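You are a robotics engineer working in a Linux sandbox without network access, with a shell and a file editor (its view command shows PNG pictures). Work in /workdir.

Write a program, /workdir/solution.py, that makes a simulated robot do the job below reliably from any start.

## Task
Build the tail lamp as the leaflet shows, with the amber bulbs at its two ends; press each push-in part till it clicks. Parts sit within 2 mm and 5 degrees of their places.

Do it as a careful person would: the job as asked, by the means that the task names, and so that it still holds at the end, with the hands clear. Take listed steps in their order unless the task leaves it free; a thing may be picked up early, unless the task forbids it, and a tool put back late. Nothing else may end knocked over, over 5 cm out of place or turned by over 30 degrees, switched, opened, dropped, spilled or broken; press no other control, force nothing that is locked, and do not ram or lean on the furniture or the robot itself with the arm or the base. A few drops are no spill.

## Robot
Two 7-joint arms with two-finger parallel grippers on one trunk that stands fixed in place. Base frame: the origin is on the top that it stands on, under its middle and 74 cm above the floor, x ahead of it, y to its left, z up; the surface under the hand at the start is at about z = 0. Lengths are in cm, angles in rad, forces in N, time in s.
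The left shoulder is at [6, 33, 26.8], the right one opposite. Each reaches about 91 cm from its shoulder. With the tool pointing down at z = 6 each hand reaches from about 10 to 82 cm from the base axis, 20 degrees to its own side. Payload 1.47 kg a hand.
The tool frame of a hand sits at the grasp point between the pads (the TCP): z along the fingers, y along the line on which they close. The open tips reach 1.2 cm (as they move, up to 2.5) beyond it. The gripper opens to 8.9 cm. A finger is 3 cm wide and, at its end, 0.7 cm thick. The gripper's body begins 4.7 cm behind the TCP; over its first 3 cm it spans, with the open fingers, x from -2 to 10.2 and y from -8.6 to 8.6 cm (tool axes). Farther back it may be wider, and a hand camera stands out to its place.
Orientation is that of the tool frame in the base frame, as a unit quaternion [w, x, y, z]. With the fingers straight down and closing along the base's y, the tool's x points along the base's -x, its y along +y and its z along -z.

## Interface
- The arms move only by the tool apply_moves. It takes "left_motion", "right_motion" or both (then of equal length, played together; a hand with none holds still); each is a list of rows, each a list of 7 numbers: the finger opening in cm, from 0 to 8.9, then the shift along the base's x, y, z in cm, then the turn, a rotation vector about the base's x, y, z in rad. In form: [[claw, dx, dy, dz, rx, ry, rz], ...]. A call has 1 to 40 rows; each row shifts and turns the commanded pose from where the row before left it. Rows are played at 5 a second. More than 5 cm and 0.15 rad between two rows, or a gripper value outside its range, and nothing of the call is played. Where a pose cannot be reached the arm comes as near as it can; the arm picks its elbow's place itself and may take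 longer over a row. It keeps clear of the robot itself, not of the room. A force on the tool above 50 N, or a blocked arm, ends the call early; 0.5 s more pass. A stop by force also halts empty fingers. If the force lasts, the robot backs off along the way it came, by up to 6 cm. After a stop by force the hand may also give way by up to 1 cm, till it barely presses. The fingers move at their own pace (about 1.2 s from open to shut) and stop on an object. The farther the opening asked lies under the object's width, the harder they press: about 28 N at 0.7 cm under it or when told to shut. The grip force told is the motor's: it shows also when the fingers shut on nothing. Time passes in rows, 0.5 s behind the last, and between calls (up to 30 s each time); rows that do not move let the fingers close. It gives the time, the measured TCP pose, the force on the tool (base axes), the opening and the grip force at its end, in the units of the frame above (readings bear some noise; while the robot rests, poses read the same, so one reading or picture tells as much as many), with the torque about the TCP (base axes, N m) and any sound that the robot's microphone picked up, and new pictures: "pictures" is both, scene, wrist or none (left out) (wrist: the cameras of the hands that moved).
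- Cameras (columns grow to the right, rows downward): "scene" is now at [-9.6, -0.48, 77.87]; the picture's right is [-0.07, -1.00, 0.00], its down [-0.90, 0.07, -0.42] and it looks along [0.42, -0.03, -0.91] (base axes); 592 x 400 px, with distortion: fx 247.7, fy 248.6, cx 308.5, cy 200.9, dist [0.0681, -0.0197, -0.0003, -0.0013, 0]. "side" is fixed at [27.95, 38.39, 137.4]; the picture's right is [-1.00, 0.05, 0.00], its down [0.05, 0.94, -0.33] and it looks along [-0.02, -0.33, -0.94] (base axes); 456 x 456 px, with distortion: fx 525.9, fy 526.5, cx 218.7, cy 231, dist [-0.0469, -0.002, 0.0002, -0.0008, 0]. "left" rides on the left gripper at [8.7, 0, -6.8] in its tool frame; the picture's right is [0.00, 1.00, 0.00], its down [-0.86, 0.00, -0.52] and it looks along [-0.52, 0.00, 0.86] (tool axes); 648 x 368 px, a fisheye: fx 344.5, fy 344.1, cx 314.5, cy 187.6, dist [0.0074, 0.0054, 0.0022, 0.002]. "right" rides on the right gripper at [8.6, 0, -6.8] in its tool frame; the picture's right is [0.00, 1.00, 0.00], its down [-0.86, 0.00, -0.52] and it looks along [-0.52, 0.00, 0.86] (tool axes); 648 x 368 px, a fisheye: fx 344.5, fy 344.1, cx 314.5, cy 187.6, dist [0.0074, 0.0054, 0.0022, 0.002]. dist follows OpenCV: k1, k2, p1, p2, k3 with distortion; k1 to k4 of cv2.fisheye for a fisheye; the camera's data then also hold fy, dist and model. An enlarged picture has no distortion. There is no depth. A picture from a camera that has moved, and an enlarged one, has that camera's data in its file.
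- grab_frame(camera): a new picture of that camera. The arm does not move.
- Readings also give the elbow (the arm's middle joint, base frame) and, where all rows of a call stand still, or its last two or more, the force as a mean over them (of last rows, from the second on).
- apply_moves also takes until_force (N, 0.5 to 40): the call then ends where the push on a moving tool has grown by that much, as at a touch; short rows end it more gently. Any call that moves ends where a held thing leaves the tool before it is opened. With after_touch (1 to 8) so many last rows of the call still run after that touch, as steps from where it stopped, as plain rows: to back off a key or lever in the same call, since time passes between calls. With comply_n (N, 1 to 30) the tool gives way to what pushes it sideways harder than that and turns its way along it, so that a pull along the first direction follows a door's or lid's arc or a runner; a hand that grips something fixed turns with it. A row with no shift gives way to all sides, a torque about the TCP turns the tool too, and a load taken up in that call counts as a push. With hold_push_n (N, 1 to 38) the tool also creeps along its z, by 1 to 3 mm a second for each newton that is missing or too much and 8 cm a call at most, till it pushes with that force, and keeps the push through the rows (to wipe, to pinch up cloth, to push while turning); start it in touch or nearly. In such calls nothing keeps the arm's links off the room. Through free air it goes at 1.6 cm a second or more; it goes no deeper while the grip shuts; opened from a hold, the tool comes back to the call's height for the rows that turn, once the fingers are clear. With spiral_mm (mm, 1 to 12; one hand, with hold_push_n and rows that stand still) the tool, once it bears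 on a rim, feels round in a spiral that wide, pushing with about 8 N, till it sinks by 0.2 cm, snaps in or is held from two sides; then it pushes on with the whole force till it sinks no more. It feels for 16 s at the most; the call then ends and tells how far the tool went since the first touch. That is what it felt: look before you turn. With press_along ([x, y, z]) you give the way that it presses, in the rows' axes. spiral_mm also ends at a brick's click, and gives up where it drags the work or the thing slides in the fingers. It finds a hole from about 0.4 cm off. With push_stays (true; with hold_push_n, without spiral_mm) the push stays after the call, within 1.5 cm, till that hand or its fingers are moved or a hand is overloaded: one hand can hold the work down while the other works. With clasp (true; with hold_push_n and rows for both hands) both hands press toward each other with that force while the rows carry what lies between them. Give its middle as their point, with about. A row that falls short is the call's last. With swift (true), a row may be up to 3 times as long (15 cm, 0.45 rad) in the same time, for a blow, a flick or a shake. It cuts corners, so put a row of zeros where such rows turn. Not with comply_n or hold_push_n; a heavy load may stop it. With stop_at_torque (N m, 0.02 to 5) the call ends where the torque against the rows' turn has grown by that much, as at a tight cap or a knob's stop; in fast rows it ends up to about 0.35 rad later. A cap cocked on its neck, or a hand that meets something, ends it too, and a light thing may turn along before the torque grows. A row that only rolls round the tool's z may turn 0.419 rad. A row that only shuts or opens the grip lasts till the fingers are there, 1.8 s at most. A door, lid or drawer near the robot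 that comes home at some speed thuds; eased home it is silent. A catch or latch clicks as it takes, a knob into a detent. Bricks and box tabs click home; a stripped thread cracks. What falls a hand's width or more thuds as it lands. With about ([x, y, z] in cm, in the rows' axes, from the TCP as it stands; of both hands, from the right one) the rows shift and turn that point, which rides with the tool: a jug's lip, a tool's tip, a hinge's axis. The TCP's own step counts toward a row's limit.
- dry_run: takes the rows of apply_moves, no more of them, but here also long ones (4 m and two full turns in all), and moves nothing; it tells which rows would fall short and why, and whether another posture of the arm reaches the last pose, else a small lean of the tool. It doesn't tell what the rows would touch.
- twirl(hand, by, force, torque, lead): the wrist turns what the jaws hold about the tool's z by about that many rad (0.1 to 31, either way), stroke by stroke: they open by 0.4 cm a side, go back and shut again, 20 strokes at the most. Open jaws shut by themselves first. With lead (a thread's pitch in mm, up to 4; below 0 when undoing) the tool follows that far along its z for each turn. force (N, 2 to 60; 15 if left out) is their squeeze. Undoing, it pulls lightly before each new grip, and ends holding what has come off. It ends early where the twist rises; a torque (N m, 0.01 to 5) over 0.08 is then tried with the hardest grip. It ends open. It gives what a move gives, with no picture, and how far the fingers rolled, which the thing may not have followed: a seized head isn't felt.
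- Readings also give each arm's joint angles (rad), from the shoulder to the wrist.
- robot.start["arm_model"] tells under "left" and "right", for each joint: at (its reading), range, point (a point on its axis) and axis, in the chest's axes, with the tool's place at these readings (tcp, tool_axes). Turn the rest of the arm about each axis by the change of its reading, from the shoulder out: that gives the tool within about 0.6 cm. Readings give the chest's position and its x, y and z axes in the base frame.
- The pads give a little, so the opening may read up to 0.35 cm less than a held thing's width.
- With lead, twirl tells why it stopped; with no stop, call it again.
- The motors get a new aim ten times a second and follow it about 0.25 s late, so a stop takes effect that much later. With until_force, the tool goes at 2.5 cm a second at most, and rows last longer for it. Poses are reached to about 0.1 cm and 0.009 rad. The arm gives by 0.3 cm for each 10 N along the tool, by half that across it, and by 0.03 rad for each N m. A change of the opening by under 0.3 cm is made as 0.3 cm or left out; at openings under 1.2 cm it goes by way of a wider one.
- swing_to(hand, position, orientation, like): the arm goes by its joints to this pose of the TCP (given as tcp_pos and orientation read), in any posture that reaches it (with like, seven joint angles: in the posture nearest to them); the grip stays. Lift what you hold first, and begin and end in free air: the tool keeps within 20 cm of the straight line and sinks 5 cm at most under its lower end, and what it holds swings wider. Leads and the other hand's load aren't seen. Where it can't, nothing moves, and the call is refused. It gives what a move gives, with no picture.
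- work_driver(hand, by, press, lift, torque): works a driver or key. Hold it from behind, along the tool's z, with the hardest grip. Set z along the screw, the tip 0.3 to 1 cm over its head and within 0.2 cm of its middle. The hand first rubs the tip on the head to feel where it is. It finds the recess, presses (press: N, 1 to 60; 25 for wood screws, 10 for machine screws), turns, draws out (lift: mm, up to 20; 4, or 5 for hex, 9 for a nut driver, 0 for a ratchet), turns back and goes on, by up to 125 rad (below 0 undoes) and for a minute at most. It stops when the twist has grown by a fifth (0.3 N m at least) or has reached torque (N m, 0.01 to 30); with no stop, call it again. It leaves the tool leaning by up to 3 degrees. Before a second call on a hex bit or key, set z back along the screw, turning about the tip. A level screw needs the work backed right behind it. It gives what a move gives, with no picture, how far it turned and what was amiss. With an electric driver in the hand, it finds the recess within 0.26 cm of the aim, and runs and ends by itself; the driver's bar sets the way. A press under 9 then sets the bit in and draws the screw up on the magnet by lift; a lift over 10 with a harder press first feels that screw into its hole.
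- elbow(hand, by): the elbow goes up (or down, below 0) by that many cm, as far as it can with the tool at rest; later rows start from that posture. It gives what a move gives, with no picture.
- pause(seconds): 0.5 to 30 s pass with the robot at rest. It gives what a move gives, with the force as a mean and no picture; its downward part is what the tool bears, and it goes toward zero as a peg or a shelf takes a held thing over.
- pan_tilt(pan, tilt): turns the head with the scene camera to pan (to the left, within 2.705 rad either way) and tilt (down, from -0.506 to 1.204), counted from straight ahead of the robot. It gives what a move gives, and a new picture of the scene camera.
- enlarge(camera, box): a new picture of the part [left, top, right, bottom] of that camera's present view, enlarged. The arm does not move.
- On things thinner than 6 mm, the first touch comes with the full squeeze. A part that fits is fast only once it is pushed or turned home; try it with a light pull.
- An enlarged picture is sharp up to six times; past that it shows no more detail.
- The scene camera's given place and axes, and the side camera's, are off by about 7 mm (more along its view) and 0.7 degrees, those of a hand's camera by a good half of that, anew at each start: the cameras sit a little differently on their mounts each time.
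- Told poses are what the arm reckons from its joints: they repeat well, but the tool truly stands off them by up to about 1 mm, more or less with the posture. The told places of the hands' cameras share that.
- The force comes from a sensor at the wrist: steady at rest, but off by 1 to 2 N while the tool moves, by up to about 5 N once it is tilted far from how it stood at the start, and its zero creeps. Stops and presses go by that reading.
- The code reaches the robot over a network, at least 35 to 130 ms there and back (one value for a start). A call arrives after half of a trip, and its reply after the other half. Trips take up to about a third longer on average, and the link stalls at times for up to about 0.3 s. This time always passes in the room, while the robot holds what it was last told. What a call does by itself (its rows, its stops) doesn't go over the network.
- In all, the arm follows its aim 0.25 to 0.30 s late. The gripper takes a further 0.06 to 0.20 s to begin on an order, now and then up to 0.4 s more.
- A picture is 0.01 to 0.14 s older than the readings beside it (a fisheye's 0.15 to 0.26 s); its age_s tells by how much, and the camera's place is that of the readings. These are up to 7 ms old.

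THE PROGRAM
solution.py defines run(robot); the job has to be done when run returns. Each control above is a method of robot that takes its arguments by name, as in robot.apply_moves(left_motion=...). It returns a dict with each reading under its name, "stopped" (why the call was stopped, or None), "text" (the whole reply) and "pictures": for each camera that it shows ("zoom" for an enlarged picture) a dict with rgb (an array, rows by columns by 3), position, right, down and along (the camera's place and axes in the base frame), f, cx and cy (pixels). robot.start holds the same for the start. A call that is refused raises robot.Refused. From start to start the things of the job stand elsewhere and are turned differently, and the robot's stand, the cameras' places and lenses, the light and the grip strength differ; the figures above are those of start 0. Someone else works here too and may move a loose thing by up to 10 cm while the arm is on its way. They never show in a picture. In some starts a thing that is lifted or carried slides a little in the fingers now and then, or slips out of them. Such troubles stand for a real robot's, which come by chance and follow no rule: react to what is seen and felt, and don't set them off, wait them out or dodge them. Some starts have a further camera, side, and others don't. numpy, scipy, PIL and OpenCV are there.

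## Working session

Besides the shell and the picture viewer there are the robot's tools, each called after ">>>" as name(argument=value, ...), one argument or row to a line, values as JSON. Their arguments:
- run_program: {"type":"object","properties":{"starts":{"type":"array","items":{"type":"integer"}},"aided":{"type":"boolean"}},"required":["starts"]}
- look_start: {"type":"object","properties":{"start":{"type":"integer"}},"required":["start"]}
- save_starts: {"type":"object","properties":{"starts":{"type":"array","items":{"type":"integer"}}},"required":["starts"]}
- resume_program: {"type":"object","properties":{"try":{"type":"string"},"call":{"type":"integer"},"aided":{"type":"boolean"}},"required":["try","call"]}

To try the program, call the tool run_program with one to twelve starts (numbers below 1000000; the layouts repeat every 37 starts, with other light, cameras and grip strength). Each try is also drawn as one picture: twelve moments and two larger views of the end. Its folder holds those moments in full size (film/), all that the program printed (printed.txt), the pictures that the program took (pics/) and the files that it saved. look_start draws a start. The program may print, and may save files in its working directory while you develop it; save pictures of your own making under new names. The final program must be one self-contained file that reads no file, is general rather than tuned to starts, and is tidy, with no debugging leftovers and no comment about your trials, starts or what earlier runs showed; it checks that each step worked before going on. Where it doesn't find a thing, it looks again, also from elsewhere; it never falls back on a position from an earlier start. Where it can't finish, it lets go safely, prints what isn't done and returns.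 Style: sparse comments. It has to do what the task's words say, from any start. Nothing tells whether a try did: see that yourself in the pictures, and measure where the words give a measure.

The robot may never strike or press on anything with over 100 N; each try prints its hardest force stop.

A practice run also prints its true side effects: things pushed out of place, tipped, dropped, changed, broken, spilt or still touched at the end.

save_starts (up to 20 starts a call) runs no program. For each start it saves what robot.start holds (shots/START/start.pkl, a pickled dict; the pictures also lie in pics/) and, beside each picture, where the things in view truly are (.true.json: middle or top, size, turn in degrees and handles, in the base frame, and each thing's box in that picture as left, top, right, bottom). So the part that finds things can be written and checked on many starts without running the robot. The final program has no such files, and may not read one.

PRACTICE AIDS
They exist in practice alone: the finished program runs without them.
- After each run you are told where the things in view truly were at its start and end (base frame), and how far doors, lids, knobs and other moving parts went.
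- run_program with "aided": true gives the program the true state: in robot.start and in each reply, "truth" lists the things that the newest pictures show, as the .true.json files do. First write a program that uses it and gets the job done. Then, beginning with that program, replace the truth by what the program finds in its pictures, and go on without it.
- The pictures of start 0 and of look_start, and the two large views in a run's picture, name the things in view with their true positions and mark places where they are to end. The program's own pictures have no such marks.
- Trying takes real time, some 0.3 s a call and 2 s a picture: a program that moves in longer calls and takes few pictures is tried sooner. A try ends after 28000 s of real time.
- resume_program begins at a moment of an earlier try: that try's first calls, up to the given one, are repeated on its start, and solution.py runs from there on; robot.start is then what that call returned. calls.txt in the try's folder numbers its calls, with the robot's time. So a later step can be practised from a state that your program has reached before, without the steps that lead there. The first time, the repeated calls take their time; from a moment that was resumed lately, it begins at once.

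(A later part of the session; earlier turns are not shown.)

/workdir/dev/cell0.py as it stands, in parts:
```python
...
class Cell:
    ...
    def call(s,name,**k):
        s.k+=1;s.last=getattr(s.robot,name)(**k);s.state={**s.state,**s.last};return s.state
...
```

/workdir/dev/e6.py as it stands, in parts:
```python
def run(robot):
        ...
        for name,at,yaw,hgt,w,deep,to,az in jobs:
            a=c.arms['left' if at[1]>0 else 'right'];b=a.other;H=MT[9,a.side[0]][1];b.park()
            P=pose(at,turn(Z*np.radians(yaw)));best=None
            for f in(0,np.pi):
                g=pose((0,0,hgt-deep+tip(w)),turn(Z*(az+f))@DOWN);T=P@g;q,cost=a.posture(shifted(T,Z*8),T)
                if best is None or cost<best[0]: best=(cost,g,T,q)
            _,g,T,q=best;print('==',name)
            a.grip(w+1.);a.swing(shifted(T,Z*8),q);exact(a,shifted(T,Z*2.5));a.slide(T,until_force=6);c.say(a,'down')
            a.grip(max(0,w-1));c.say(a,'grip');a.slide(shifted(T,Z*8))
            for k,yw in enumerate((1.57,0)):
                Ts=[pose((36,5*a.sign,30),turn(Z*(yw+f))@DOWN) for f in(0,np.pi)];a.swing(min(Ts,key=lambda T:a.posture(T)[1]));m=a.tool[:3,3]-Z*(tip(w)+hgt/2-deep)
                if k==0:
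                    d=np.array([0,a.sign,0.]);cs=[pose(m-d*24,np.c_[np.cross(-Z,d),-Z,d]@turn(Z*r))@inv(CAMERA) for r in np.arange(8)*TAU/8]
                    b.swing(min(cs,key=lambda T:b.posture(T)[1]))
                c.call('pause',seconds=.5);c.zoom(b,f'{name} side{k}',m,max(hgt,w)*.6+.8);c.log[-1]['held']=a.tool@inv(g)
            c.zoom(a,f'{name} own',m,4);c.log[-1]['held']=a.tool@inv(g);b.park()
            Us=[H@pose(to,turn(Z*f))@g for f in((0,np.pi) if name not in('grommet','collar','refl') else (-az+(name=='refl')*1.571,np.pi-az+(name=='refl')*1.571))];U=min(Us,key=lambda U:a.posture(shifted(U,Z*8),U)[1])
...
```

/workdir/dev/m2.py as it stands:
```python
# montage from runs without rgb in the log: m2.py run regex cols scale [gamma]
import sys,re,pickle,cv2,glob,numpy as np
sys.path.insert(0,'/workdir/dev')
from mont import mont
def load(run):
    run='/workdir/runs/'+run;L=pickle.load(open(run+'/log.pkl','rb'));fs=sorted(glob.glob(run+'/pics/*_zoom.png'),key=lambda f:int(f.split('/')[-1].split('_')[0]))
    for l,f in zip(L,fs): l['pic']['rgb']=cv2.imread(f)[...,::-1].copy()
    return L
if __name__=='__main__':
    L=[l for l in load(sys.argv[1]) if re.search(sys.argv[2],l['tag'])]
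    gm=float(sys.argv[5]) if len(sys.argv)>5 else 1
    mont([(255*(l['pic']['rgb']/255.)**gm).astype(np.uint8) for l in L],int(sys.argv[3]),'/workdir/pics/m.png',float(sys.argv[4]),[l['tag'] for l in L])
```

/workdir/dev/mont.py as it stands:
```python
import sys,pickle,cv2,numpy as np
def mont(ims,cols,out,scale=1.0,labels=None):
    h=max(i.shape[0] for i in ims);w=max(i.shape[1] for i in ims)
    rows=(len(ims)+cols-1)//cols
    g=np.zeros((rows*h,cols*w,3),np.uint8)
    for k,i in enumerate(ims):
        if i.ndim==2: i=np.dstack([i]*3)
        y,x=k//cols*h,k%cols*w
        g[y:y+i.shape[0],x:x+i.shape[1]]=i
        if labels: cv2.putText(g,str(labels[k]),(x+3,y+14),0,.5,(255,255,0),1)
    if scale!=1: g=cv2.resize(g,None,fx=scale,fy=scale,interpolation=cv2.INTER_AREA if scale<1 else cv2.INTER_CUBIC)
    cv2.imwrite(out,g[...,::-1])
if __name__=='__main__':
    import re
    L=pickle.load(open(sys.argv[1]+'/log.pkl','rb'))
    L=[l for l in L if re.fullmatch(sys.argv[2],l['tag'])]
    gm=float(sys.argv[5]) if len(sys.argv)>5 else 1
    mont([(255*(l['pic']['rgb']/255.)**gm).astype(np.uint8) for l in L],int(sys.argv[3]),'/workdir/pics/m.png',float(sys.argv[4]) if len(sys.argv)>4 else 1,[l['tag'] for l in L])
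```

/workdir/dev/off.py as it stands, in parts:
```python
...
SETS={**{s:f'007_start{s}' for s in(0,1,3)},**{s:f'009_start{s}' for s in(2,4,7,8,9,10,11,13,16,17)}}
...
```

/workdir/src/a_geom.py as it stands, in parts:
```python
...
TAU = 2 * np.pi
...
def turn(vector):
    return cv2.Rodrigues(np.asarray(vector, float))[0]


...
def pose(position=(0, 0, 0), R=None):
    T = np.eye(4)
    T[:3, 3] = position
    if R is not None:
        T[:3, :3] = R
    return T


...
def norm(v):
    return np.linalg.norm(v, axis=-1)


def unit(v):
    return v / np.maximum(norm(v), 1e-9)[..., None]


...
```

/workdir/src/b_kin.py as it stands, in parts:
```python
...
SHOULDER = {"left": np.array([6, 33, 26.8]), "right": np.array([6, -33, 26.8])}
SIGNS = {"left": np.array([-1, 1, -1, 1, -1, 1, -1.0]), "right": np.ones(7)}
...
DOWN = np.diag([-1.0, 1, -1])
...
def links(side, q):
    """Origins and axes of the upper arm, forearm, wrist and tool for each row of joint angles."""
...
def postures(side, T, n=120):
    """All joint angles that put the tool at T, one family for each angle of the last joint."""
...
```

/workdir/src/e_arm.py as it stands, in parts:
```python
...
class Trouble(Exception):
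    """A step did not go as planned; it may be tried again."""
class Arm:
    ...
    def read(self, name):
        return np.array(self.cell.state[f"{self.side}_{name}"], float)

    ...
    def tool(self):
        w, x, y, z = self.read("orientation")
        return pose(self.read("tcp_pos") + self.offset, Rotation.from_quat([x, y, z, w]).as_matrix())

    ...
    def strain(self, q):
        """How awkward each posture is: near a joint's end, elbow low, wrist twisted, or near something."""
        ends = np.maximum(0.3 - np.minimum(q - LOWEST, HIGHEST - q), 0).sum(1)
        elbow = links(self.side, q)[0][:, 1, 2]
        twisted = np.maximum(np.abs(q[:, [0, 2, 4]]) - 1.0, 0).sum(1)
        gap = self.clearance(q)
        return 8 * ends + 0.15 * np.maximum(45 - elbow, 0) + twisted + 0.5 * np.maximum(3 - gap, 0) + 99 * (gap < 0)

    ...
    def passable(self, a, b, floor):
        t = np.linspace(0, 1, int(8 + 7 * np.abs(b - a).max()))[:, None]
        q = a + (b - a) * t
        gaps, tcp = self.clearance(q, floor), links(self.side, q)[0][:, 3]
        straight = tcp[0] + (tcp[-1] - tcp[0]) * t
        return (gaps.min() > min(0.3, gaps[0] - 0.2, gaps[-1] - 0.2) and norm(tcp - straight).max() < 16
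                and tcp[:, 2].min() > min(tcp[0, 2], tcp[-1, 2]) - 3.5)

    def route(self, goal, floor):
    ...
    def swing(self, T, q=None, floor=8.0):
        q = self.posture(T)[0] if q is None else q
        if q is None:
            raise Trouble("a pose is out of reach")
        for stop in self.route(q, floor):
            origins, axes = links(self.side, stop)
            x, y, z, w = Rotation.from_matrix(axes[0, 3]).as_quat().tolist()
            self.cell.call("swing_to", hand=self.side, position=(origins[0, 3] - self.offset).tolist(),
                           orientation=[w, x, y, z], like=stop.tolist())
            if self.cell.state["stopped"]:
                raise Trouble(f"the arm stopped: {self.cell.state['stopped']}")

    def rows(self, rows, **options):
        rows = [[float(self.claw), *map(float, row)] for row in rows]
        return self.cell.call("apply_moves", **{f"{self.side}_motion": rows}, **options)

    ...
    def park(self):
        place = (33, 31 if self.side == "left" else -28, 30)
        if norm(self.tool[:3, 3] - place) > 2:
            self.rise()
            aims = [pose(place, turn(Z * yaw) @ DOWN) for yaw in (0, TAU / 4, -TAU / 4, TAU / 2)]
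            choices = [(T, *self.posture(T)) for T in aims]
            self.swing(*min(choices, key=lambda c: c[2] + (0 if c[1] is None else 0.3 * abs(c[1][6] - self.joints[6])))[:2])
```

>>> run_program(
  starts=[9],
  aided=true,
)

```text
start 9: the program crashed; ended at 23 s after 13 calls; force stops 0; side effects: lamp grommet is still touched; picture: runs/010_start9/film.png
truly, at the start (base frame, cm): tail lamp housing middle [34.5, 4.0, 1.9], turned -89.0 degrees; reflector cup middle [45.8, 26.1, 1.8], turned 52.0 degrees; reflector cup middle [43.8, 33.4, 1.8], turned 3.0 degrees; reflector cup middle [34.9, 48.3, 1.4], turned 163.0 degrees; reflector cup middle [35.8, 36.2, 1.8], turned -90.0 degrees; steel collar middle [19.9, 24.7, 1.0], turned 7.0 degrees; steel collar middle [33.8, 31.5, 2.0], turned 19.0 degrees; amber bulb middle [26.6, 34.1, 2.8], turned -174.0 degrees; clear bulb middle [32.5, 42.4, 2.8], turned 147.0 degrees; clear bulb middle [25.8, 39.4, 2.8], turned -171.0 degrees; amber bulb middle [25.6, 28.9, 2.8], turned -50.0 degrees; small plate bulb middle [38.7, 24.4, 1.2], turned 29.0 degrees; red lens middle [47.4, -24.9, 3.0], turned 85.0 degrees; indicator lens middle [33.6, -19.6, 3.2], turned -93.0 degrees; indicator lens middle [19.6, -17.9, 3.2], turned -3.0 degrees; small plate lens middle [32.4, -36.3, 2.5], turned 10.0 degrees
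truly, at the end (base frame, cm): tail lamp housing middle [34.5, 4.0, 1.9], turned -89.0 degrees; reflector cup middle [45.8, 26.1, 1.8], turned 52.0 degrees; reflector cup middle [43.8, 33.4, 1.8], turned 3.0 degrees; reflector cup middle [34.9, 48.3, 1.4], turned 163.0 degrees; reflector cup middle [35.8, 36.2, 1.8], turned -90.0 degrees; steel collar middle [19.9, 24.7, 1.0], turned 7.0 degrees; steel collar middle [33.8, 31.5, 2.0], turned 19.0 degrees; amber bulb middle [26.6, 34.1, 2.8], turned -174.0 degrees; clear bulb middle [32.5, 42.4, 2.8], turned 147.0 degrees; clear bulb middle [25.8, 39.4, 2.8], turned -171.0 degrees; amber bulb middle [25.6, 28.9, 2.8], turned -50.0 degrees; small plate bulb middle [38.7, 24.4, 1.2], turned 29.0 degrees; red lens middle [47.4, -24.9, 3.0], turned 85.0 degrees; indicator lens middle [33.6, -19.6, 3.2], turned -93.0 degrees; indicator lens middle [19.6, -17.9, 3.2], turned -3.0 degrees; small plate lens middle [32.4, -36.3, 2.5], turned 10.0 degrees
Traceback (most recent call last):
  File "solution.py", line 430, in run
    Ts=[pose((36,5*a.sign,30),turn(Z*(yw+f))@DOWN) for f in(0,np.pi)];a.swing(min(Ts,key=lambda T:a.posture(T)[1]));m=a.tool[:3,3]-Z*(tip(w)+hgt/2-deep)
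                                                                      ~~~~~~~^^^^^^^^^^^^^^^^^^^^^^^^^^^^^^^^^^^^^^
  File "solution.py", line 355, in swing
    self.cell.call("swing_to", hand=self.side, position=(origins[0, 3] - self.offset).tolist(),
    ~~~~~~~~~~~~~~^^^^^^^^^^^^^^^^^^^^^^^^^^^^^^^^^^^^^^^^^^^^^^^^^^^^^^^^^^^^^^^^^^^^^^^^^^^^^
  File "solution.py", line 396, in call
    s.k+=1;s.last=getattr(s.robot,name)(**k);s.state={**s.state,**s.last};return s.state
                  ~~~~~~~~~~~~~~~~~~~~~^^^^^
Refused: it found no way there; nothing moved
```

```bash
cd /workdir; cut -c1-260 runs/010_start9/out.txt | sed "s/the force on the tool changed by as much as was asked.*/force/" | grep -v -e down -e open
```

```text
== grommet
   exact 2 [ 0.    0.03 -0.08]
11 grip [18.72 49.08  3.78] F [0.1 0.1 0. ] w 1.73 27.8 {}
```

```bash
cd /workdir; python3 - <<'E'
s=open('src/e_arm.py').read()
a=s.index("        for stop in self.route(q, floor):");b=s.index("    def rows(")
s=s[:a]+'''        stops = self.route(q, floor)
        while stops:
            origins, axes = links(self.side, stops[0])
            x, y, z, w = Rotation.from_matrix(axes[0, 3]).as_quat().tolist()
            try:
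                self.cell.call("swing_to", hand=self.side, position=(origins[0, 3] - self.offset).tolist(),
                               orientation=[w, x, y, z], like=stops[0].tolist())
            except self.cell.robot.Refused:
                print('refused', self.joints, stops[0])
                if np.abs(stops[0] - self.joints).max() < 0.25 or len(stops) > 8:
                    raise Trouble("the arm found no way") from None
                stops.insert(0, (stops[0] + self.joints) / 2)
                continue
            if self.cell.state["stopped"]:
                raise Trouble(f"the arm stopped: {self.cell.state['stopped']}")
            stops.pop(0)

'''+s[b:]
open('src/e_arm.py','w').write(s)
E
sed -i "s/a.grip(max(0,w-1));/a.grip(w-(.35 if name=='grommet' else 1));/" dev/e6.py
cat src/a_geom.py src/b_kin.py src/e_arm.py dev/cell0.py dev/e6.py > solution.py
```

```text
(no output)
```

>>> run_program(
  starts=[9],
  aided=true,
)

```text
start 9: the program crashed; ended at 295 s after 172 calls; force stops 0; side effects: none; picture: runs/011_start9/film.png
truly, at the start (base frame, cm): tail lamp housing middle [34.5, 4.0, 1.9], turned -89.0 degrees; reflector cup middle [45.8, 26.1, 1.8], turned 52.0 degrees; reflector cup middle [43.8, 33.4, 1.8], turned 3.0 degrees; reflector cup middle [34.9, 48.3, 1.4], turned 163.0 degrees; reflector cup middle [35.8, 36.2, 1.8], turned -90.0 degrees; steel collar middle [19.9, 24.7, 1.0], turned 7.0 degrees; steel collar middle [33.8, 31.5, 2.0], turned 19.0 degrees; amber bulb middle [26.6, 34.1, 2.8], turned -174.0 degrees; clear bulb middle [32.5, 42.4, 2.8], turned 147.0 degrees; clear bulb middle [25.8, 39.4, 2.8], turned -171.0 degrees; amber bulb middle [25.6, 28.9, 2.8], turned -50.0 degrees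; small plate bulb middle [38.7, 24.4, 1.2], turned 29.0 degrees; red lens middle [47.4, -24.9, 3.0], turned 85.0 degrees; indicator lens middle [33.6, -19.6, 3.2], turned -93.0 degrees; indicator lens middle [19.6, -17.9, 3.2], turned -3.0 degrees; small plate lens middle [32.4, -36.3, 2.5], turned 10.0 degrees
truly, at the end (base frame, cm): tail lamp housing middle [34.4, 4.2, 1.9], turned -89.0 degrees; reflector cup middle [34.3, 13.5, 3.7], turned 142.0 degrees; reflector cup middle [43.8, 33.4, 1.8], turned 3.0 degrees; reflector cup middle [34.9, 48.3, 1.4], turned 163.0 degrees; reflector cup middle [35.8, 36.2, 1.8], turned -90.0 degrees; steel collar middle [19.9, 24.7, 1.0], turned 7.0 degrees; steel collar middle [34.6, -10.1, 2.7], turned -164.0 degrees; amber bulb middle [26.6, 34.1, 2.8], turned -174.0 degrees; clear bulb middle [34.6, -5.1, 4.8], turned -88.0 degrees; clear bulb middle [25.8, 39.4, 2.8], turned -171.0 degrees; amber bulb middle [25.6, 28.9, 2.8], turned -50.0 degrees; small plate bulb middle [29.1, 4.1, 4.1], turned -82.0 degrees; red lens middle [47.4, -24.9, 3.0], turned 85.0 degrees; indicator lens middle [33.6, -19.6, 3.2], turned -93.0 degrees; indicator lens middle [19.6, -17.9, 3.2], turned -3.0 degrees; small plate lens middle [32.4, -36.3, 2.5], turned 10.0 degrees
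Traceback (most recent call last):
  File "solution.py", line 436, in run
    a.grip(w+1.);a.swing(shifted(T,Z*8),q);exact(a,shifted(T,Z*2.5));a.slide(T,until_force=6);c.say(a,'down')
                 ~~~~~~~^^^^^^^^^^^^^^^^^^
  File "solution.py", line 362, in swing
    raise Trouble("the arm found no way") from None
<run_path>.Trouble: the arm found no way
```

```bash
cd /workdir; cut -c1-260 runs/011_start9/out.txt | sed "s/the force on the tool changed by as much as was asked.*/force/" | grep -v -e down -e open
```

```text
== grommet
   exact 2 [ 0.    0.03 -0.08]
11 grip [18.72 49.08  3.77] F [-0.2  0.1  0.2] w 1.88 4.7 {}
refused [ 0.74 -0.98 -1.13  2.73  2.21 -1.19  1.04] [ 0.7  -0.91 -0.49  2.53  1.18  0.19  0.18]
refused [ 0.69 -0.91 -0.79  2.62  1.74 -0.46  0.58] [ 0.7  -0.91 -0.49  2.53  1.18  0.19  0.18]
   exact 2 [-0.02 -0.01 -0.  ]
goal [ 34.82 -10.26   5.11]
32 touch [ 34.85 -10.24   6.19] F [-0.1  0.2  0.1] w 2.04 10.5 {'stopped': "stopped in row 14 (left hand): force
33 spiral [ 34.9  -10.15   5.45] F [-0.8  0.5 -0.2] w 2.04 10.2 {'stopped': 'stopped in row 4 (left hand): it sank and bears again, or is held from two sides; the commanded pose is now the measured one', 'the left tool went since the first touch': '[0.06, 0.19
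34 push8 [ 34.91 -10.41   5.14] F [-2.   0.8  7.6] w 2.04 10.7 {}
35 push14 [ 34.91 -10.42   5.1 ] F [-2.2  1.  13.3] w 2.04 10.2 {}
36 push20 [ 34.91 -10.45   4.91] F [-2.5  2.4 19.9] w 2.04 9.9 {}
37 push26 [ 34.9  -10.44   4.92] F [-0.8  1.7 25. ] w 2.04 9.8 {}
38 push32 [ 34.9  -10.43   4.92] F [ 0.1  0.1 28.5] w 2.04 10.0 {}
== collar
   exact 2 [0.04 0.01 0.01]
49 grip [33.88 31.54  5.19] F [-0.1 -0.1 -0.2] w 1.6 24.9 {}
   exact 2 [-0.08  0.02 -0.06]
goal [ 34.82 -10.26   5.71]
65 touch [ 34.92 -10.34   7.72] F [0.  0.  0.5] w 1.6 25.6 {'stopped': "stopped in row 7 (left hand): force
66 spiral [ 34.53 -10.23   5.96] F [-0.2  0.7  1.6] w 1.6 25.4 {'stopped': 'stopped in row 4 (left hand): it sank and bears again, or is held from two sides; the commanded pose is now the measured one', 'the left tool went since the first touch': '[-0.41, 0.13
67 push8 [ 34.58 -10.25   5.94] F [-1.7  2.2  7.7] w 1.6 25.5 {}
68 push14 [ 34.57 -10.23   5.92] F [-1.1  1.2 12. ] w 1.6 25.4 {}
69 push20 [ 34.56 -10.19   5.8 ] F [-1.3  2.9 16.9] w 1.6 25.3 {'heard': 'snap'}
== bulb
   exact 2 [-0.03 -0.06 -0.01]
80 grip [32.48 42.4   5.75] F [-0.4  0.3  0.3] w 1.96 24.6 {}
   exact 1 [-0.01  0.   -0.  ]
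goal [34.71 -5.22  7.81]
94 touch [34.75 -5.23  8.65] F [-0.2 -0.2  0.4] w 1.96 24.1 {'stopped': "stopped in row 18 (left hand): force
95 spiral [34.52 -5.07  7.74] F [-0.3 -0.3  0.7] w 1.96 24.5 {'stopped': 'stopped in row 4 (left hand): it sank and bears again, or is held from two sides; the commanded pose is now the measured one', 'the left tool went since the first touch': '[-0.29, 0.25, 
96 push8 [34.57 -5.14  7.74] F [-0.1 -1.1  5.3] w 1.96 24.2 {}
97 push14 [34.56 -5.14  7.74] F [-0.5  0.  12.1] w 1.96 24.2 {}
98 push20 [34.56 -5.13  7.74] F [-0.7  0.9 17.2] w 1.96 24.6 {}
99 push26 [34.54 -5.13  7.73] F [-0.9  0.5 23.4] w 1.96 24.1 {}
100 push32 [34.56 -5.12  7.65] F [-1.3  0.4 31.1] w 1.96 24.9 {}
== sbulb
   exact 2 [-0.02 -0.02 -0.03]
111 grip [38.72 24.45  4.15] F [-0.7 -0.2  0.3] w 1.12 27.8 {}
   exact 2 [-0.03 -0.06 -0.04]
goal [29.16  4.02  7.1 ]
127 touch [29.07  4.06  7.51] F [-0.8 -0.1  0.5] w 1.08 27.6 {'stopped': "stopped in row 21 (left hand): force
128 push8 [29.08  4.04  7.49] F [-1.   0.8  6.1] w 1.12 27.7 {}
129 push14 [29.1   4.01  7.46] F [-1.6  0.3 13.4] w 1.12 27.3 {}
130 push20 [29.06  3.99  6.98] F [-4.   3.4 21.4] w 1.12 27.9 {'heard': 'snap'}
== cup
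   exact 2 [ 0.05 -0.02 -0.01]
141 grip [45.87 26.12  4.51] F [-0.4 -0.1  0.7] w 4.72 23.2 {}
   exact 2 [-0.03 -0.03 -0.05]
goal [34.29 13.5   6.4 ]
157 touch [34.25 13.49  6.51] F [-0.8 -0.3  0.2] w 4.72 23.4 {'stopped': "stopped in row 24 (left hand): force
== refl
refused [-0.36 -0.76  0.29  2.65 -0.96  0.17  2.12] [-0.62 -0.73  0.8   2.81 -2.53 -0.98  2.8 ]
refused [-0.49 -0.75  0.54  2.74 -1.73 -0.41  2.45] [-0.62 -0.73  0.8   2.81 -2.53 -0.98  2.8 ]
refused [-0.58 -0.76  0.68  2.79 -2.1  -0.71  2.58] [-0.62 -0.73  0.8   2.81 -2.53 -0.98  2.8 ]
refused [-0.62 -0.76  0.75  2.81 -2.29 -0.86  2.67] [-0.62 -0.73  0.8   2.81 -2.53 -0.98  2.8 ]
```

```bash
cd /workdir; grep spiral runs/011_start9/out.txt | cut -c 215-
python3 dev/m2.py 011_start9 'side0|grommet|collar (own|hover|after)|bulb side1' 5 .6 .8
```

```text
tool went since the first touch': '[0.06, 0.19, -0.68]'}
ool went since the first touch': '[-0.41, 0.13, -1.75]'}
l went since the first touch': '[-0.29, 0.25, -0.92]'}
```

View /workdir/pics/m.png

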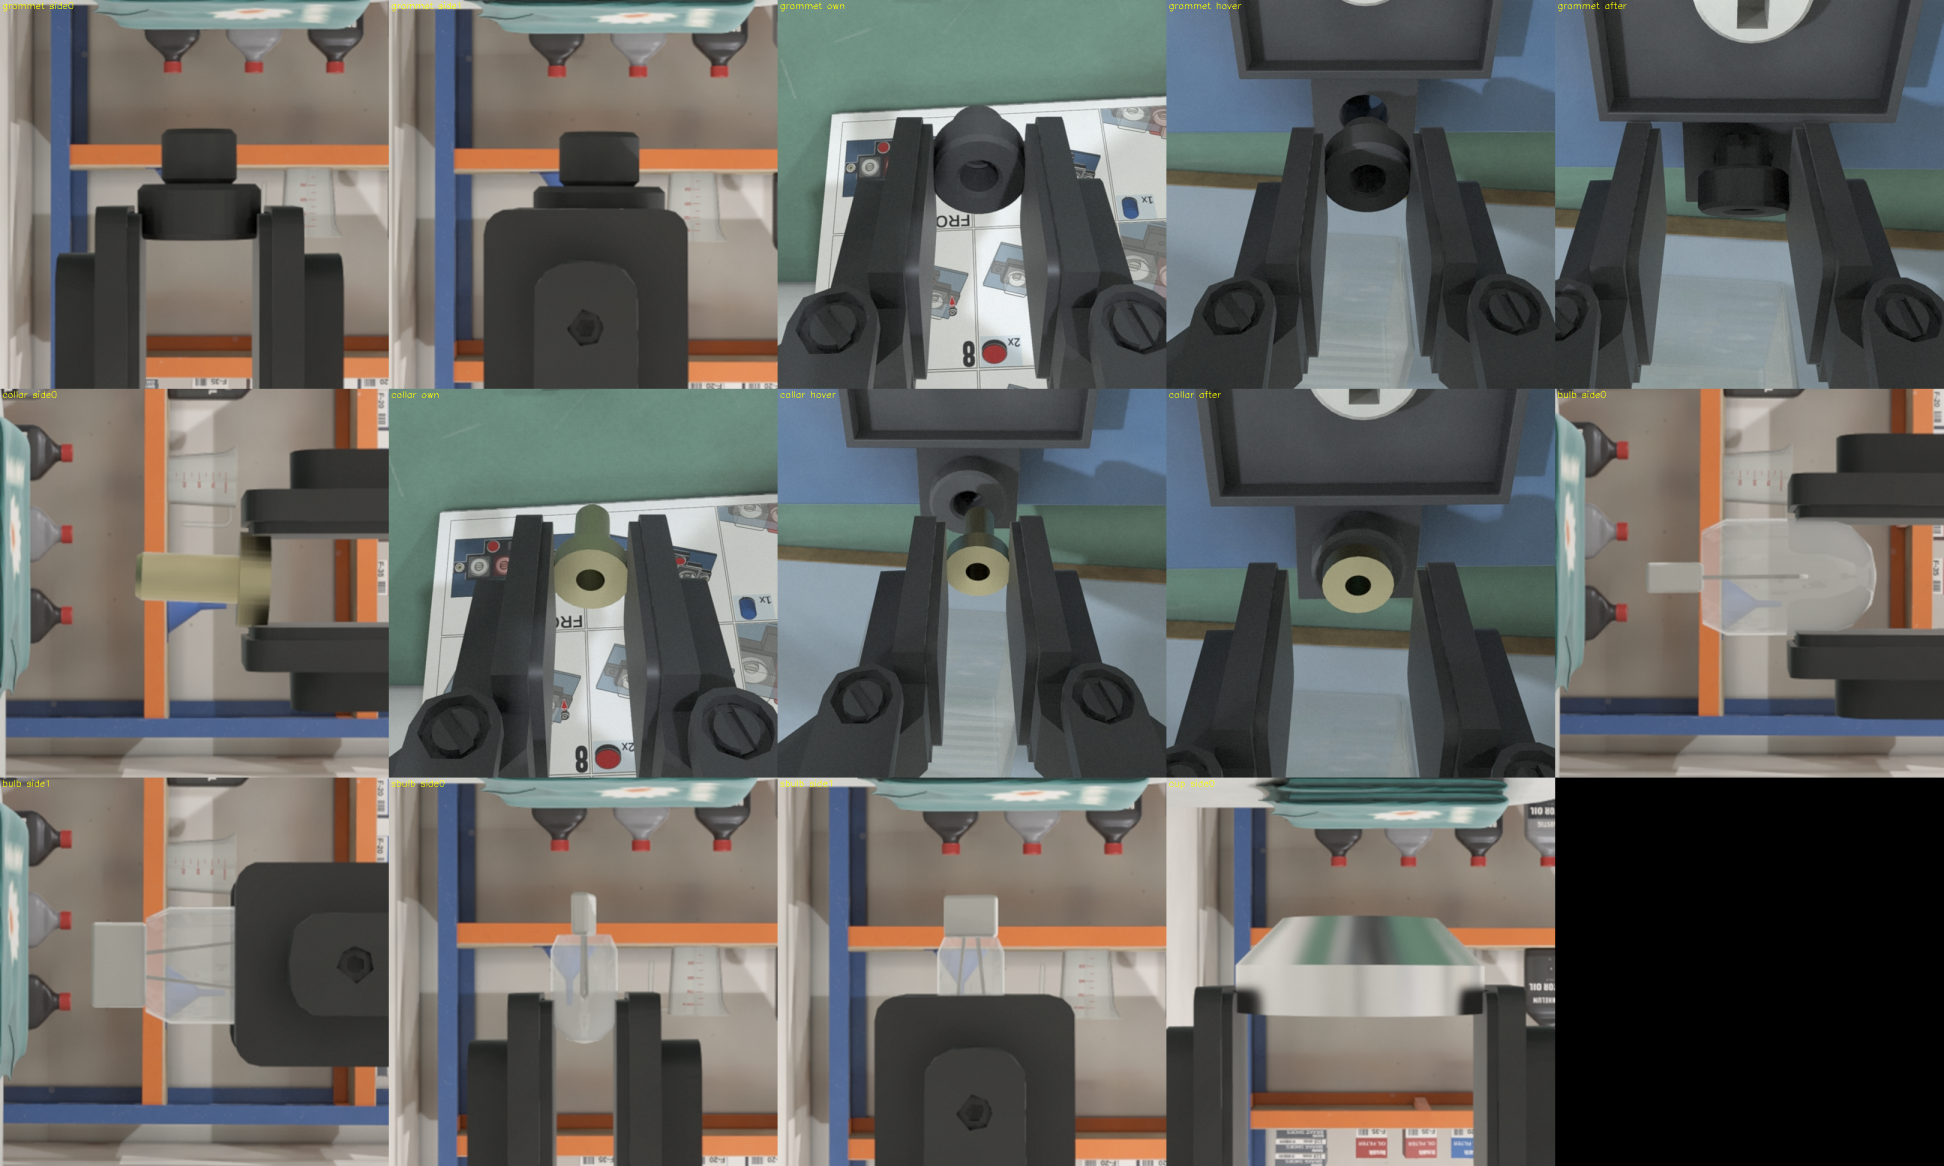

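```bash
cd /workdir; cat > dev/e7.py <<'E'
def run(robot):
    import time
    c=Cell(robot);sys.stdout=open('out.txt','w');rng=np.random.default_rng(int(robot.start['left_tcp_pos'][0]*100));D=[];t0=time.time()
    try:
        for a in sorted(c.arms.values(),key=lambda a:-a.sign*a.tool[1,3]): a.park()
        a=c.arms['left' if rng.random()<.5 else 'right']
        while len(D)<520 and time.time()-t0<400:
            r=rng.uniform(9,24);b=rng.uniform(-1.2,1.2);p=SHOULDER[a.side]*(1,1,0)+(r*np.cos(b),r*np.sin(b),rng.uniform(10,18))
            lean=rng.uniform(0,.6)*unit(np.r_[rng.normal(size=2),0]);Q=postures(a.side,pose(p,turn(lean)@turn(Z*rng.uniform(0,TAU))@DOWN))
            Q=Q[a.strain(Q)<12] if len(Q) else Q
            if not len(Q): continue
            d=np.abs(Q-a.joints).max(1)
            q=Q[rng.choice(np.argsort(d)[:max(1,len(d)//3)])]
            if np.abs(q-a.joints).max()>2.2 or not a.passable(a.joints,q,6): continue
            for k in range(12):
                q0=a.joints;e=np.abs(q-q0).max()
                if e<.08: break
                s=q0+(q-q0)*min(1,.3/e);o,ax=links(a.side,s);x,y,z,w=Rotation.from_matrix(ax[0,3]).as_quat().tolist()
                try: c.call('swing_to',hand=a.side,position=o[0,3].tolist(),orientation=[w,x,y,z],like=s.tolist());D.append((a.side,q0,s,a.joints,c.state['stopped']))
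                except robot.Refused as r: D.append((a.side,q0,s,None,str(r)));break
    finally: pickle.dump(D,open('D.pkl','wb'))
E
cat src/a_geom.py src/b_kin.py src/e_arm.py dev/cell0.py dev/e7.py > solution.py
```

```text
(no output)
```

>>> run_program(
  starts=[12,18],
  aided=true,
)

```text
start 12: the program ran to its end; ended at 535 s after 524 calls; force stops 0; side effects: none; picture: runs/012_start12/film.png
truly, at the start (base frame, cm): tail lamp housing middle [32.6, 0.2, 1.9], turned -83.0 degrees; reflector cup middle [47.8, 38.2, 1.8], turned -90.0 degrees; reflector cup middle [47.8, 31.2, 1.8], turned -90.0 degrees; reflector cup middle [39.4, 41.7, 1.8], turned 86.0 degrees; reflector cup middle [47.5, 24.0, 1.8], turned 127.0 degrees; steel collar middle [37.3, 32.8, 2.0], turned 172.0 degrees; steel collar middle [37.0, 27.2, 2.0], turned 12.0 degrees; amber bulb middle [33.8, 28.7, 3.0], turned -90.0 degrees; clear bulb middle [31.8, 43.0, 1.9], turned 107.0 degrees; clear bulb middle [30.9, 34.5, 2.8], turned -103.0 degrees; amber bulb middle [25.3, 23.9, 2.8], turned 148.0 degrees; small plate bulb middle [40.8, 23.7, 2.3], turned -90.0 degrees; red lens middle [52.2, -31.3, 3.2], turned 67.0 degrees; indicator lens middle [40.2, -24.2, 3.2], turned -89.0 degrees; indicator lens middle [40.2, -39.2, 3.2], turned -139.0 degrees; small plate lens middle [51.6, -42.6, 2.2], turned 90.0 degrees
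truly, at the end (base frame, cm): tail lamp housing middle [32.6, 0.2, 1.9], turned -83.0 degrees; reflector cup middle [47.8, 38.2, 1.8], turned -90.0 degrees; reflector cup middle [47.8, 31.2, 1.8], turned -90.0 degrees; reflector cup middle [39.4, 41.7, 1.8], turned 86.0 degrees; reflector cup middle [47.5, 24.0, 1.8], turned 127.0 degrees; steel collar middle [37.3, 32.8, 2.0], turned 172.0 degrees; steel collar middle [37.0, 27.2, 2.0], turned 12.0 degrees; amber bulb middle [33.8, 28.7, 3.0], turned -90.0 degrees; clear bulb middle [31.8, 43.0, 1.9], turned 107.0 degrees; clear bulb middle [30.9, 34.5, 2.8], turned -103.0 degrees; amber bulb middle [25.3, 23.9, 2.8], turned 148.0 degrees; small plate bulb middle [40.8, 23.7, 2.3], turned -90.0 degrees; red lens middle [52.2, -31.3, 3.2], turned 67.0 degrees; indicator lens middle [40.2, -24.2, 3.2], turned -89.0 degrees; indicator lens middle [40.2, -39.2, 3.2], turned -139.0 degrees; small plate lens middle [51.6, -42.6, 2.2], turned 90.0 degrees

start 18: the program ran to its end; ended at 537 s after 524 calls; force stops 0; side effects: none; picture: runs/012_start18/film.png
truly, at the start (base frame, cm): tail lamp housing middle [35.5, 2.2, 1.9], turned -88.0 degrees; reflector cup middle [47.8, 38.2, 1.8], turned -90.0 degrees; reflector cup middle [49.7, 25.7, 1.8], turned 114.0 degrees; reflector cup middle [40.8, 38.2, 1.8], turned -90.0 degrees; reflector cup middle [40.8, 31.2, 1.8], turned -90.0 degrees; steel collar middle [35.4, 31.3, 2.0], turned 165.0 degrees; steel collar middle [47.4, 33.2, 2.0], turned -169.0 degrees; amber bulb middle [24.5, 26.8, 2.8], turned 15.0 degrees; clear bulb middle [35.2, 41.6, 2.8], turned 158.0 degrees; clear bulb middle [35.7, 37.3, 2.8], turned 23.0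 degrees; amber bulb middle [31.7, 21.8, 2.8], turned -114.0 degrees; small plate bulb middle [38.9, 25.0, 2.1], turned 89.0 degrees; red lens middle [52.6, -34.5, 3.1], turned -140.0 degrees; indicator lens middle [38.1, -23.6, 3.2], turned 19.0 degrees; indicator lens middle [39.1, -32.2, 3.2], turned -97.0 degrees; small plate lens middle [22.1, -24.1, 1.3], turned -67.0 degrees
truly, at the end (base frame, cm): tail lamp housing middle [35.5, 2.2, 1.9], turned -88.0 degrees; reflector cup middle [47.8, 38.2, 1.8], turned -90.0 degrees; reflector cup middle [49.7, 25.7, 1.8], turned 114.0 degrees; reflector cup middle [40.8, 38.2, 1.8], turned -90.0 degrees; reflector cup middle [40.8, 31.2, 1.8], turned -90.0 degrees; steel collar middle [35.4, 31.3, 2.0], turned 165.0 degrees; steel collar middle [47.4, 33.2, 2.0], turned -169.0 degrees; amber bulb middle [24.5, 26.8, 2.8], turned 15.0 degrees; clear bulb middle [35.2, 41.6, 2.8], turned 158.0 degrees; clear bulb middle [35.7, 37.3, 2.8], turned 23.0 degrees; amber bulb middle [31.7, 21.8, 2.8], turned -114.0 degrees; small plate bulb middle [38.9, 25.0, 2.1], turned 89.0 degrees; red lens middle [52.6, -34.5, 3.1], turned -140.0 degrees; indicator lens middle [38.1, -23.6, 3.2], turned 19.0 degrees; indicator lens middle [39.1, -32.2, 3.2], turned -97.0 degrees; small plate lens middle [22.1, -24.1, 1.3], turned -67.0 degrees
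```

```bash
cd /workdir; python3 - <<'E'
exec(open('/workdir/dev/off.py').read())
D=sum((pickle.load(open(f,'rb')) for f in glob.glob('runs/012*/D.pkl')),[])
np.set_printoptions(precision=2)
import collections
print(len(D),collections.Counter((d[0],d[4]) for d in D))
dev=np.array([np.abs(d[3]-d[2]).max() for d in D if d[3] is not None]);print(np.percentile(dev,[10,50,75,90,97,100]))
for d in [d for d in D if d[3] is None][:25]: print(d[1]*SIGNS[d[0]],d[2]*SIGNS[d[0]],links('right',d[2]*SIGNS[d[0]])[0][0,3])
E
```

```text
1044 Counter({('left', None): 502, ('right', None): 480, ('right', 'it found no way there; nothing moved'): 42, ('left', 'it found no way there; nothing moved'): 20})
[0.01 0.02 0.04 0.07 0.09 0.12]
[ 0.32 -1.43  0.02  3.08 -0.34  1.42  1.01] [ 0.02 -1.62 -0.21  3.08 -0.48  1.57  1.12] [ 19.86 -42.46  18.81]
[-0.29 -1.26 -0.62  3.01 -0.58  1.64 -0.21] [ 0.01 -1.49 -0.79  3.01 -0.83  1.83 -0.44] [ 11.77 -46.36  12.83]
[-0.9  -1.4   0.09  2.96  0.11  1.62  0.7 ] [-1.11 -1.45  0.33  2.94  0.35  1.62  1.  ] [ 18.49 -41.22  20.45]
[-0.9  -1.4   0.09  2.96  0.11  1.62  0.7 ] [-0.97 -1.34  0.16  2.96  0.18  1.58  1.  ] [ 16.63 -41.99  19.41]
[-1.37 -1.02  0.56  2.91  0.38  1.56 -1.53] [-1.6  -1.13  0.72  2.89  0.52  1.73 -1.83] [ 15.66 -39.84  14.98]
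[-1.76 -1.18  0.65  2.86  0.58  1.79 -1.7 ] [-1.48 -1.05  0.54  2.85  0.47  1.72 -2.  ] [ 17.68 -39.92  17.39]
[-0.67 -1.4   0.68  3.06  0.2   1.47 -1.88] [-0.76 -1.46  0.76  3.06  0.22  1.52 -1.81] [ 15.43 -43.35  16.44]
[ 0.32 -1.09 -0.34  2.95 -0.38  1.5  -1.81] [ 0.43 -1.2  -0.41  2.93 -0.43  1.68 -2.01] [ 18.2  -37.48  17.08]
[ 0.32 -1.09 -0.34  2.95 -0.38  1.5  -1.81] [ 0.13 -1.17 -0.04  2.94 -0.14  1.53 -1.58] [ 20.09 -34.53  18.29]
[ 0.41 -1.12 -0.5   2.93 -0.46  1.67  0.12] [ 0.46 -1.31 -0.29  3.06 -0.4   1.68 -0.02] [ 16.5  -36.1   14.56]
[-0.35 -1.19 -0.01  2.97 -0.05  1.39  1.78] [-0.07 -1.35 -0.3   3.02 -0.35  1.54  1.81] [ 18.63 -40.68  17.01]
[ 0.39 -1.2  -0.69  3.   -0.54  1.44  0.68] [ 0.49 -1.32 -0.76  3.03 -0.64  1.5   0.38] [ 21.1  -35.54  12.3 ]
[-0.26 -1.37 -0.7   3.01 -0.36  1.52  0.99] [-0.03 -1.51 -1.    3.   -0.56  1.63  0.8 ] [ 17.7  -38.43  13.62]
[-1.07 -1.29  0.32  3.    0.46  1.6   1.42] [-0.95 -1.27  0.2   3.    0.32  1.56  1.12] [ 18.63 -39.02  17.09]
[ 0.06 -1.23 -0.43  3.04  0.09  1.54  0.05] [ 0.36 -1.32 -0.53  3.03  0.    1.63  0.3 ] [ 14.75 -25.54  17.37]
[-0.28 -1.36  0.17  3.01  0.07  1.49  2.11] [-0.17 -1.38  0.04  3.04 -0.02  1.48  2.41] [ 20.25 -36.35  17.43]
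[ 0.19 -1.42  0.08  3.04  0.12  1.51  1.96] [ 0.19 -1.55 -0.14  3.07 -0.08  1.62  2.26] [ 18.35 -31.41  17.59]
[ 0.03 -1.12 -1.01  2.94 -0.4   1.37  1.93] [-0.2  -1.25 -0.96  2.96 -0.42  1.54  1.63] [ 16.37 -39.89  13.47]
[-0.55 -1.36  0.12  3.05  0.18  1.48 -1.37] [-0.39 -1.32  0.02  3.02  0.11  1.48 -1.67] [ 20.36 -36.2   17.42]
[ 1.44 -1.2  -0.73  2.83 -0.71  1.76  0.74] [ 1.63 -1.5  -0.81  2.88 -0.89  2.01  0.45] [ 23.32 -30.44  15.77]
[-0.21 -1.25  0.44  2.8   0.58  1.76  0.2 ] [-0.31 -1.35  0.55  2.88  0.71  1.83  0.5 ] [ 17.08 -19.81  19.12]
[-0.62 -1.16  0.58  2.86  0.52  1.74  0.12] [-0.71 -1.21  0.64  2.86  0.54  1.79  0.32] [ 18.27 -28.53  17.1 ]
[-0.1  -0.85  0.28  2.91 -0.04  1.5  -0.58] [-0.01 -0.85  0.31  2.91  0.02  1.5  -0.88] [ 18.18 -32.73  15.13]
[ 0.01 -1.04  0.63  3.03  0.83  1.39 -1.7 ] [-0.05 -1.11  0.75  3.03  1.01  1.42 -1.91] [ 17.35 -15.45  11.1 ]
[-0.39 -1.35  0.82  2.95  0.31  1.49 -1.9 ] [-0.42 -1.45  0.94  2.93  0.34  1.59 -1.96] [ 19.84 -34.84  17.57]
```

```bash
cd /workdir; python3 - <<'E'
exec(open('/workdir/dev/off.py').read())
from scipy.optimize import minimize
D=sum((pickle.load(open(f,'rb')) for f in glob.glob('runs/012*/D.pkl')),[])
np.set_printoptions(precision=2)
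Q=np.array([(d[2] if d[3] is None else d[3])*SIGNS[d[0]] for d in D]+[[-0.62,-0.73,0.8,2.81,-2.53,-0.98,2.8]]);y=np.array([d[3] is None for d in D]+[True])
O,A=links('right',Q)
def pts(l,P): return O[:,l,None]+np.einsum('nij,kj->nki',A[:,l],np.array(P,float))
hand={'tcp':pts(3,[(0,0,0)]),'body':pts(3,[(0,0,-8)]),'flange':pts(3,[(0,0,-15)]),'w7':pts(3,[(0,0,-21)]),'w7top':pts(3,[(0,0,-25)]),'cam':pts(3,[(9.3,0,-7.8)]),'sides':pts(3,[(0,6,-4.5),(0,-6,-4.5)]),'wrist':pts(2,[(0,0,0)])}
base={'col':SHOULDER['right']*(1,1,0)+np.array([(0,0,z) for z in range(0,16,3)])[None],'sh':SHOULDER['right'][None,None]+np.array([(0,0,0),(0,0,-5)]),'up':pts(0,[(0,0,z) for z in(5,10,15)]),'up2':pts(0,[(0,0,z) for z in(20,25)])}
for h in hand:
    for b in base:
        d=norm(hand[h][:,:,None]-base[b][:,None]).min((1,2));m=d[~y].min()
        print(f'{h}-{b}: acc min {m:.1f} refused below {(d[y]<m).sum()} / below+.7 {(d[y]<m+.7).sum()} acc {(d[~y]<m+.7).sum()}', f'last {d[-1]:.1f}')
print(y.sum(),Q[~y].min(0),Q[~y].max(0))
E
```

```text
tcp-col: acc min 10.7 refused below 0 / below+.7 3 acc 4 last 15.9
tcp-sh: acc min 11.0 refused below 0 / below+.7 0 acc 1 last 18.3
tcp-up: acc min 18.6 refused below 1 / below+.7 1 acc 2 last 24.9
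tcp-up2: acc min 29.4 refused below 0 / below+.7 0 acc 6 last 37.7
body-col: acc min 15.0 refused below 2 / below+.7 6 acc 7 last 16.9
body-sh: acc min 12.5 refused below 3 / below+.7 4 acc 4 last 15.9
body-up: acc min 17.3 refused below 0 / below+.7 4 acc 4 last 19.9
body-up2: acc min 29.5 refused below 0 / below+.7 0 acc 6 last 31.9
flange-col: acc min 20.1 refused below 3 / below+.7 12 acc 15 last 20.3
flange-sh: acc min 13.2 refused below 0 / below+.7 2 acc 2 last 15.9
flange-up: acc min 17.9 refused below 1 / below+.7 5 acc 2 last 17.5
flange-up2: acc min 31.2 refused below 1 / below+.7 3 acc 7 last 27.8
w7-col: acc min 24.3 refused below 1 / below+.7 6 acc 3 last 24.5
w7-sh: acc min 16.4 refused below 0 / below+.7 3 acc 2 last 17.3
w7-up: acc min 20.4 refused below 1 / below+.7 4 acc 3 last 17.6
w7-up2: acc min 33.8 refused below 2 / below+.7 12 acc 15 last 25.3
w7top-col: acc min 27.4 refused below 1 / below+.7 3 acc 4 last 27.7
w7top-sh: acc min 19.3 refused below 1 / below+.7 5 acc 5 last 19.2
w7top-up: acc min 22.8 refused below 1 / below+.7 7 acc 6 last 18.7
w7top-up2: acc min 35.4 refused below 3 / below+.7 19 acc 46 last 24.3
cam-col: acc min 10.6 refused below 0 / below+.7 0 acc 2 last 24.8
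cam-sh: acc min 8.4 refused below 0 / below+.7 1 acc 1 last 24.2
cam-up: acc min 13.6 refused below 3 / below+.7 4 acc 2 last 28.0
cam-up2: acc min 24.7 refused below 0 / below+.7 0 acc 1 last 39.5
sides-col: acc min 9.2 refused below 1 / below+.7 9 acc 6 last 13.7
sides-sh: acc min 8.5 refused below 6 / below+.7 22 acc 6 last 14.3
sides-up: acc min 14.2 refused below 8 / below+.7 22 acc 8 last 20.8
sides-up2: acc min 26.0 refused below 0 / below+.7 0 acc 5 last 34.6
wrist-col: acc min 24.4 refused below 1 / below+.7 3 acc 7 last 30.9
wrist-sh: acc min 15.2 refused below 0 / below+.7 1 acc 15 last 23.7
wrist-up: acc min 17.4 refused below 0 / below+.7 2 acc 24 last 24.4
wrist-up2: acc min 28.5 refused below 0 / below+.7 20 acc 128 last 31.4
63 [-2.69 -1.62 -1.26  2.48 -0.93  0.92 -2.81] [ 1.87 -0.1   1.4   3.1   1.15  2.08  2.77]
```

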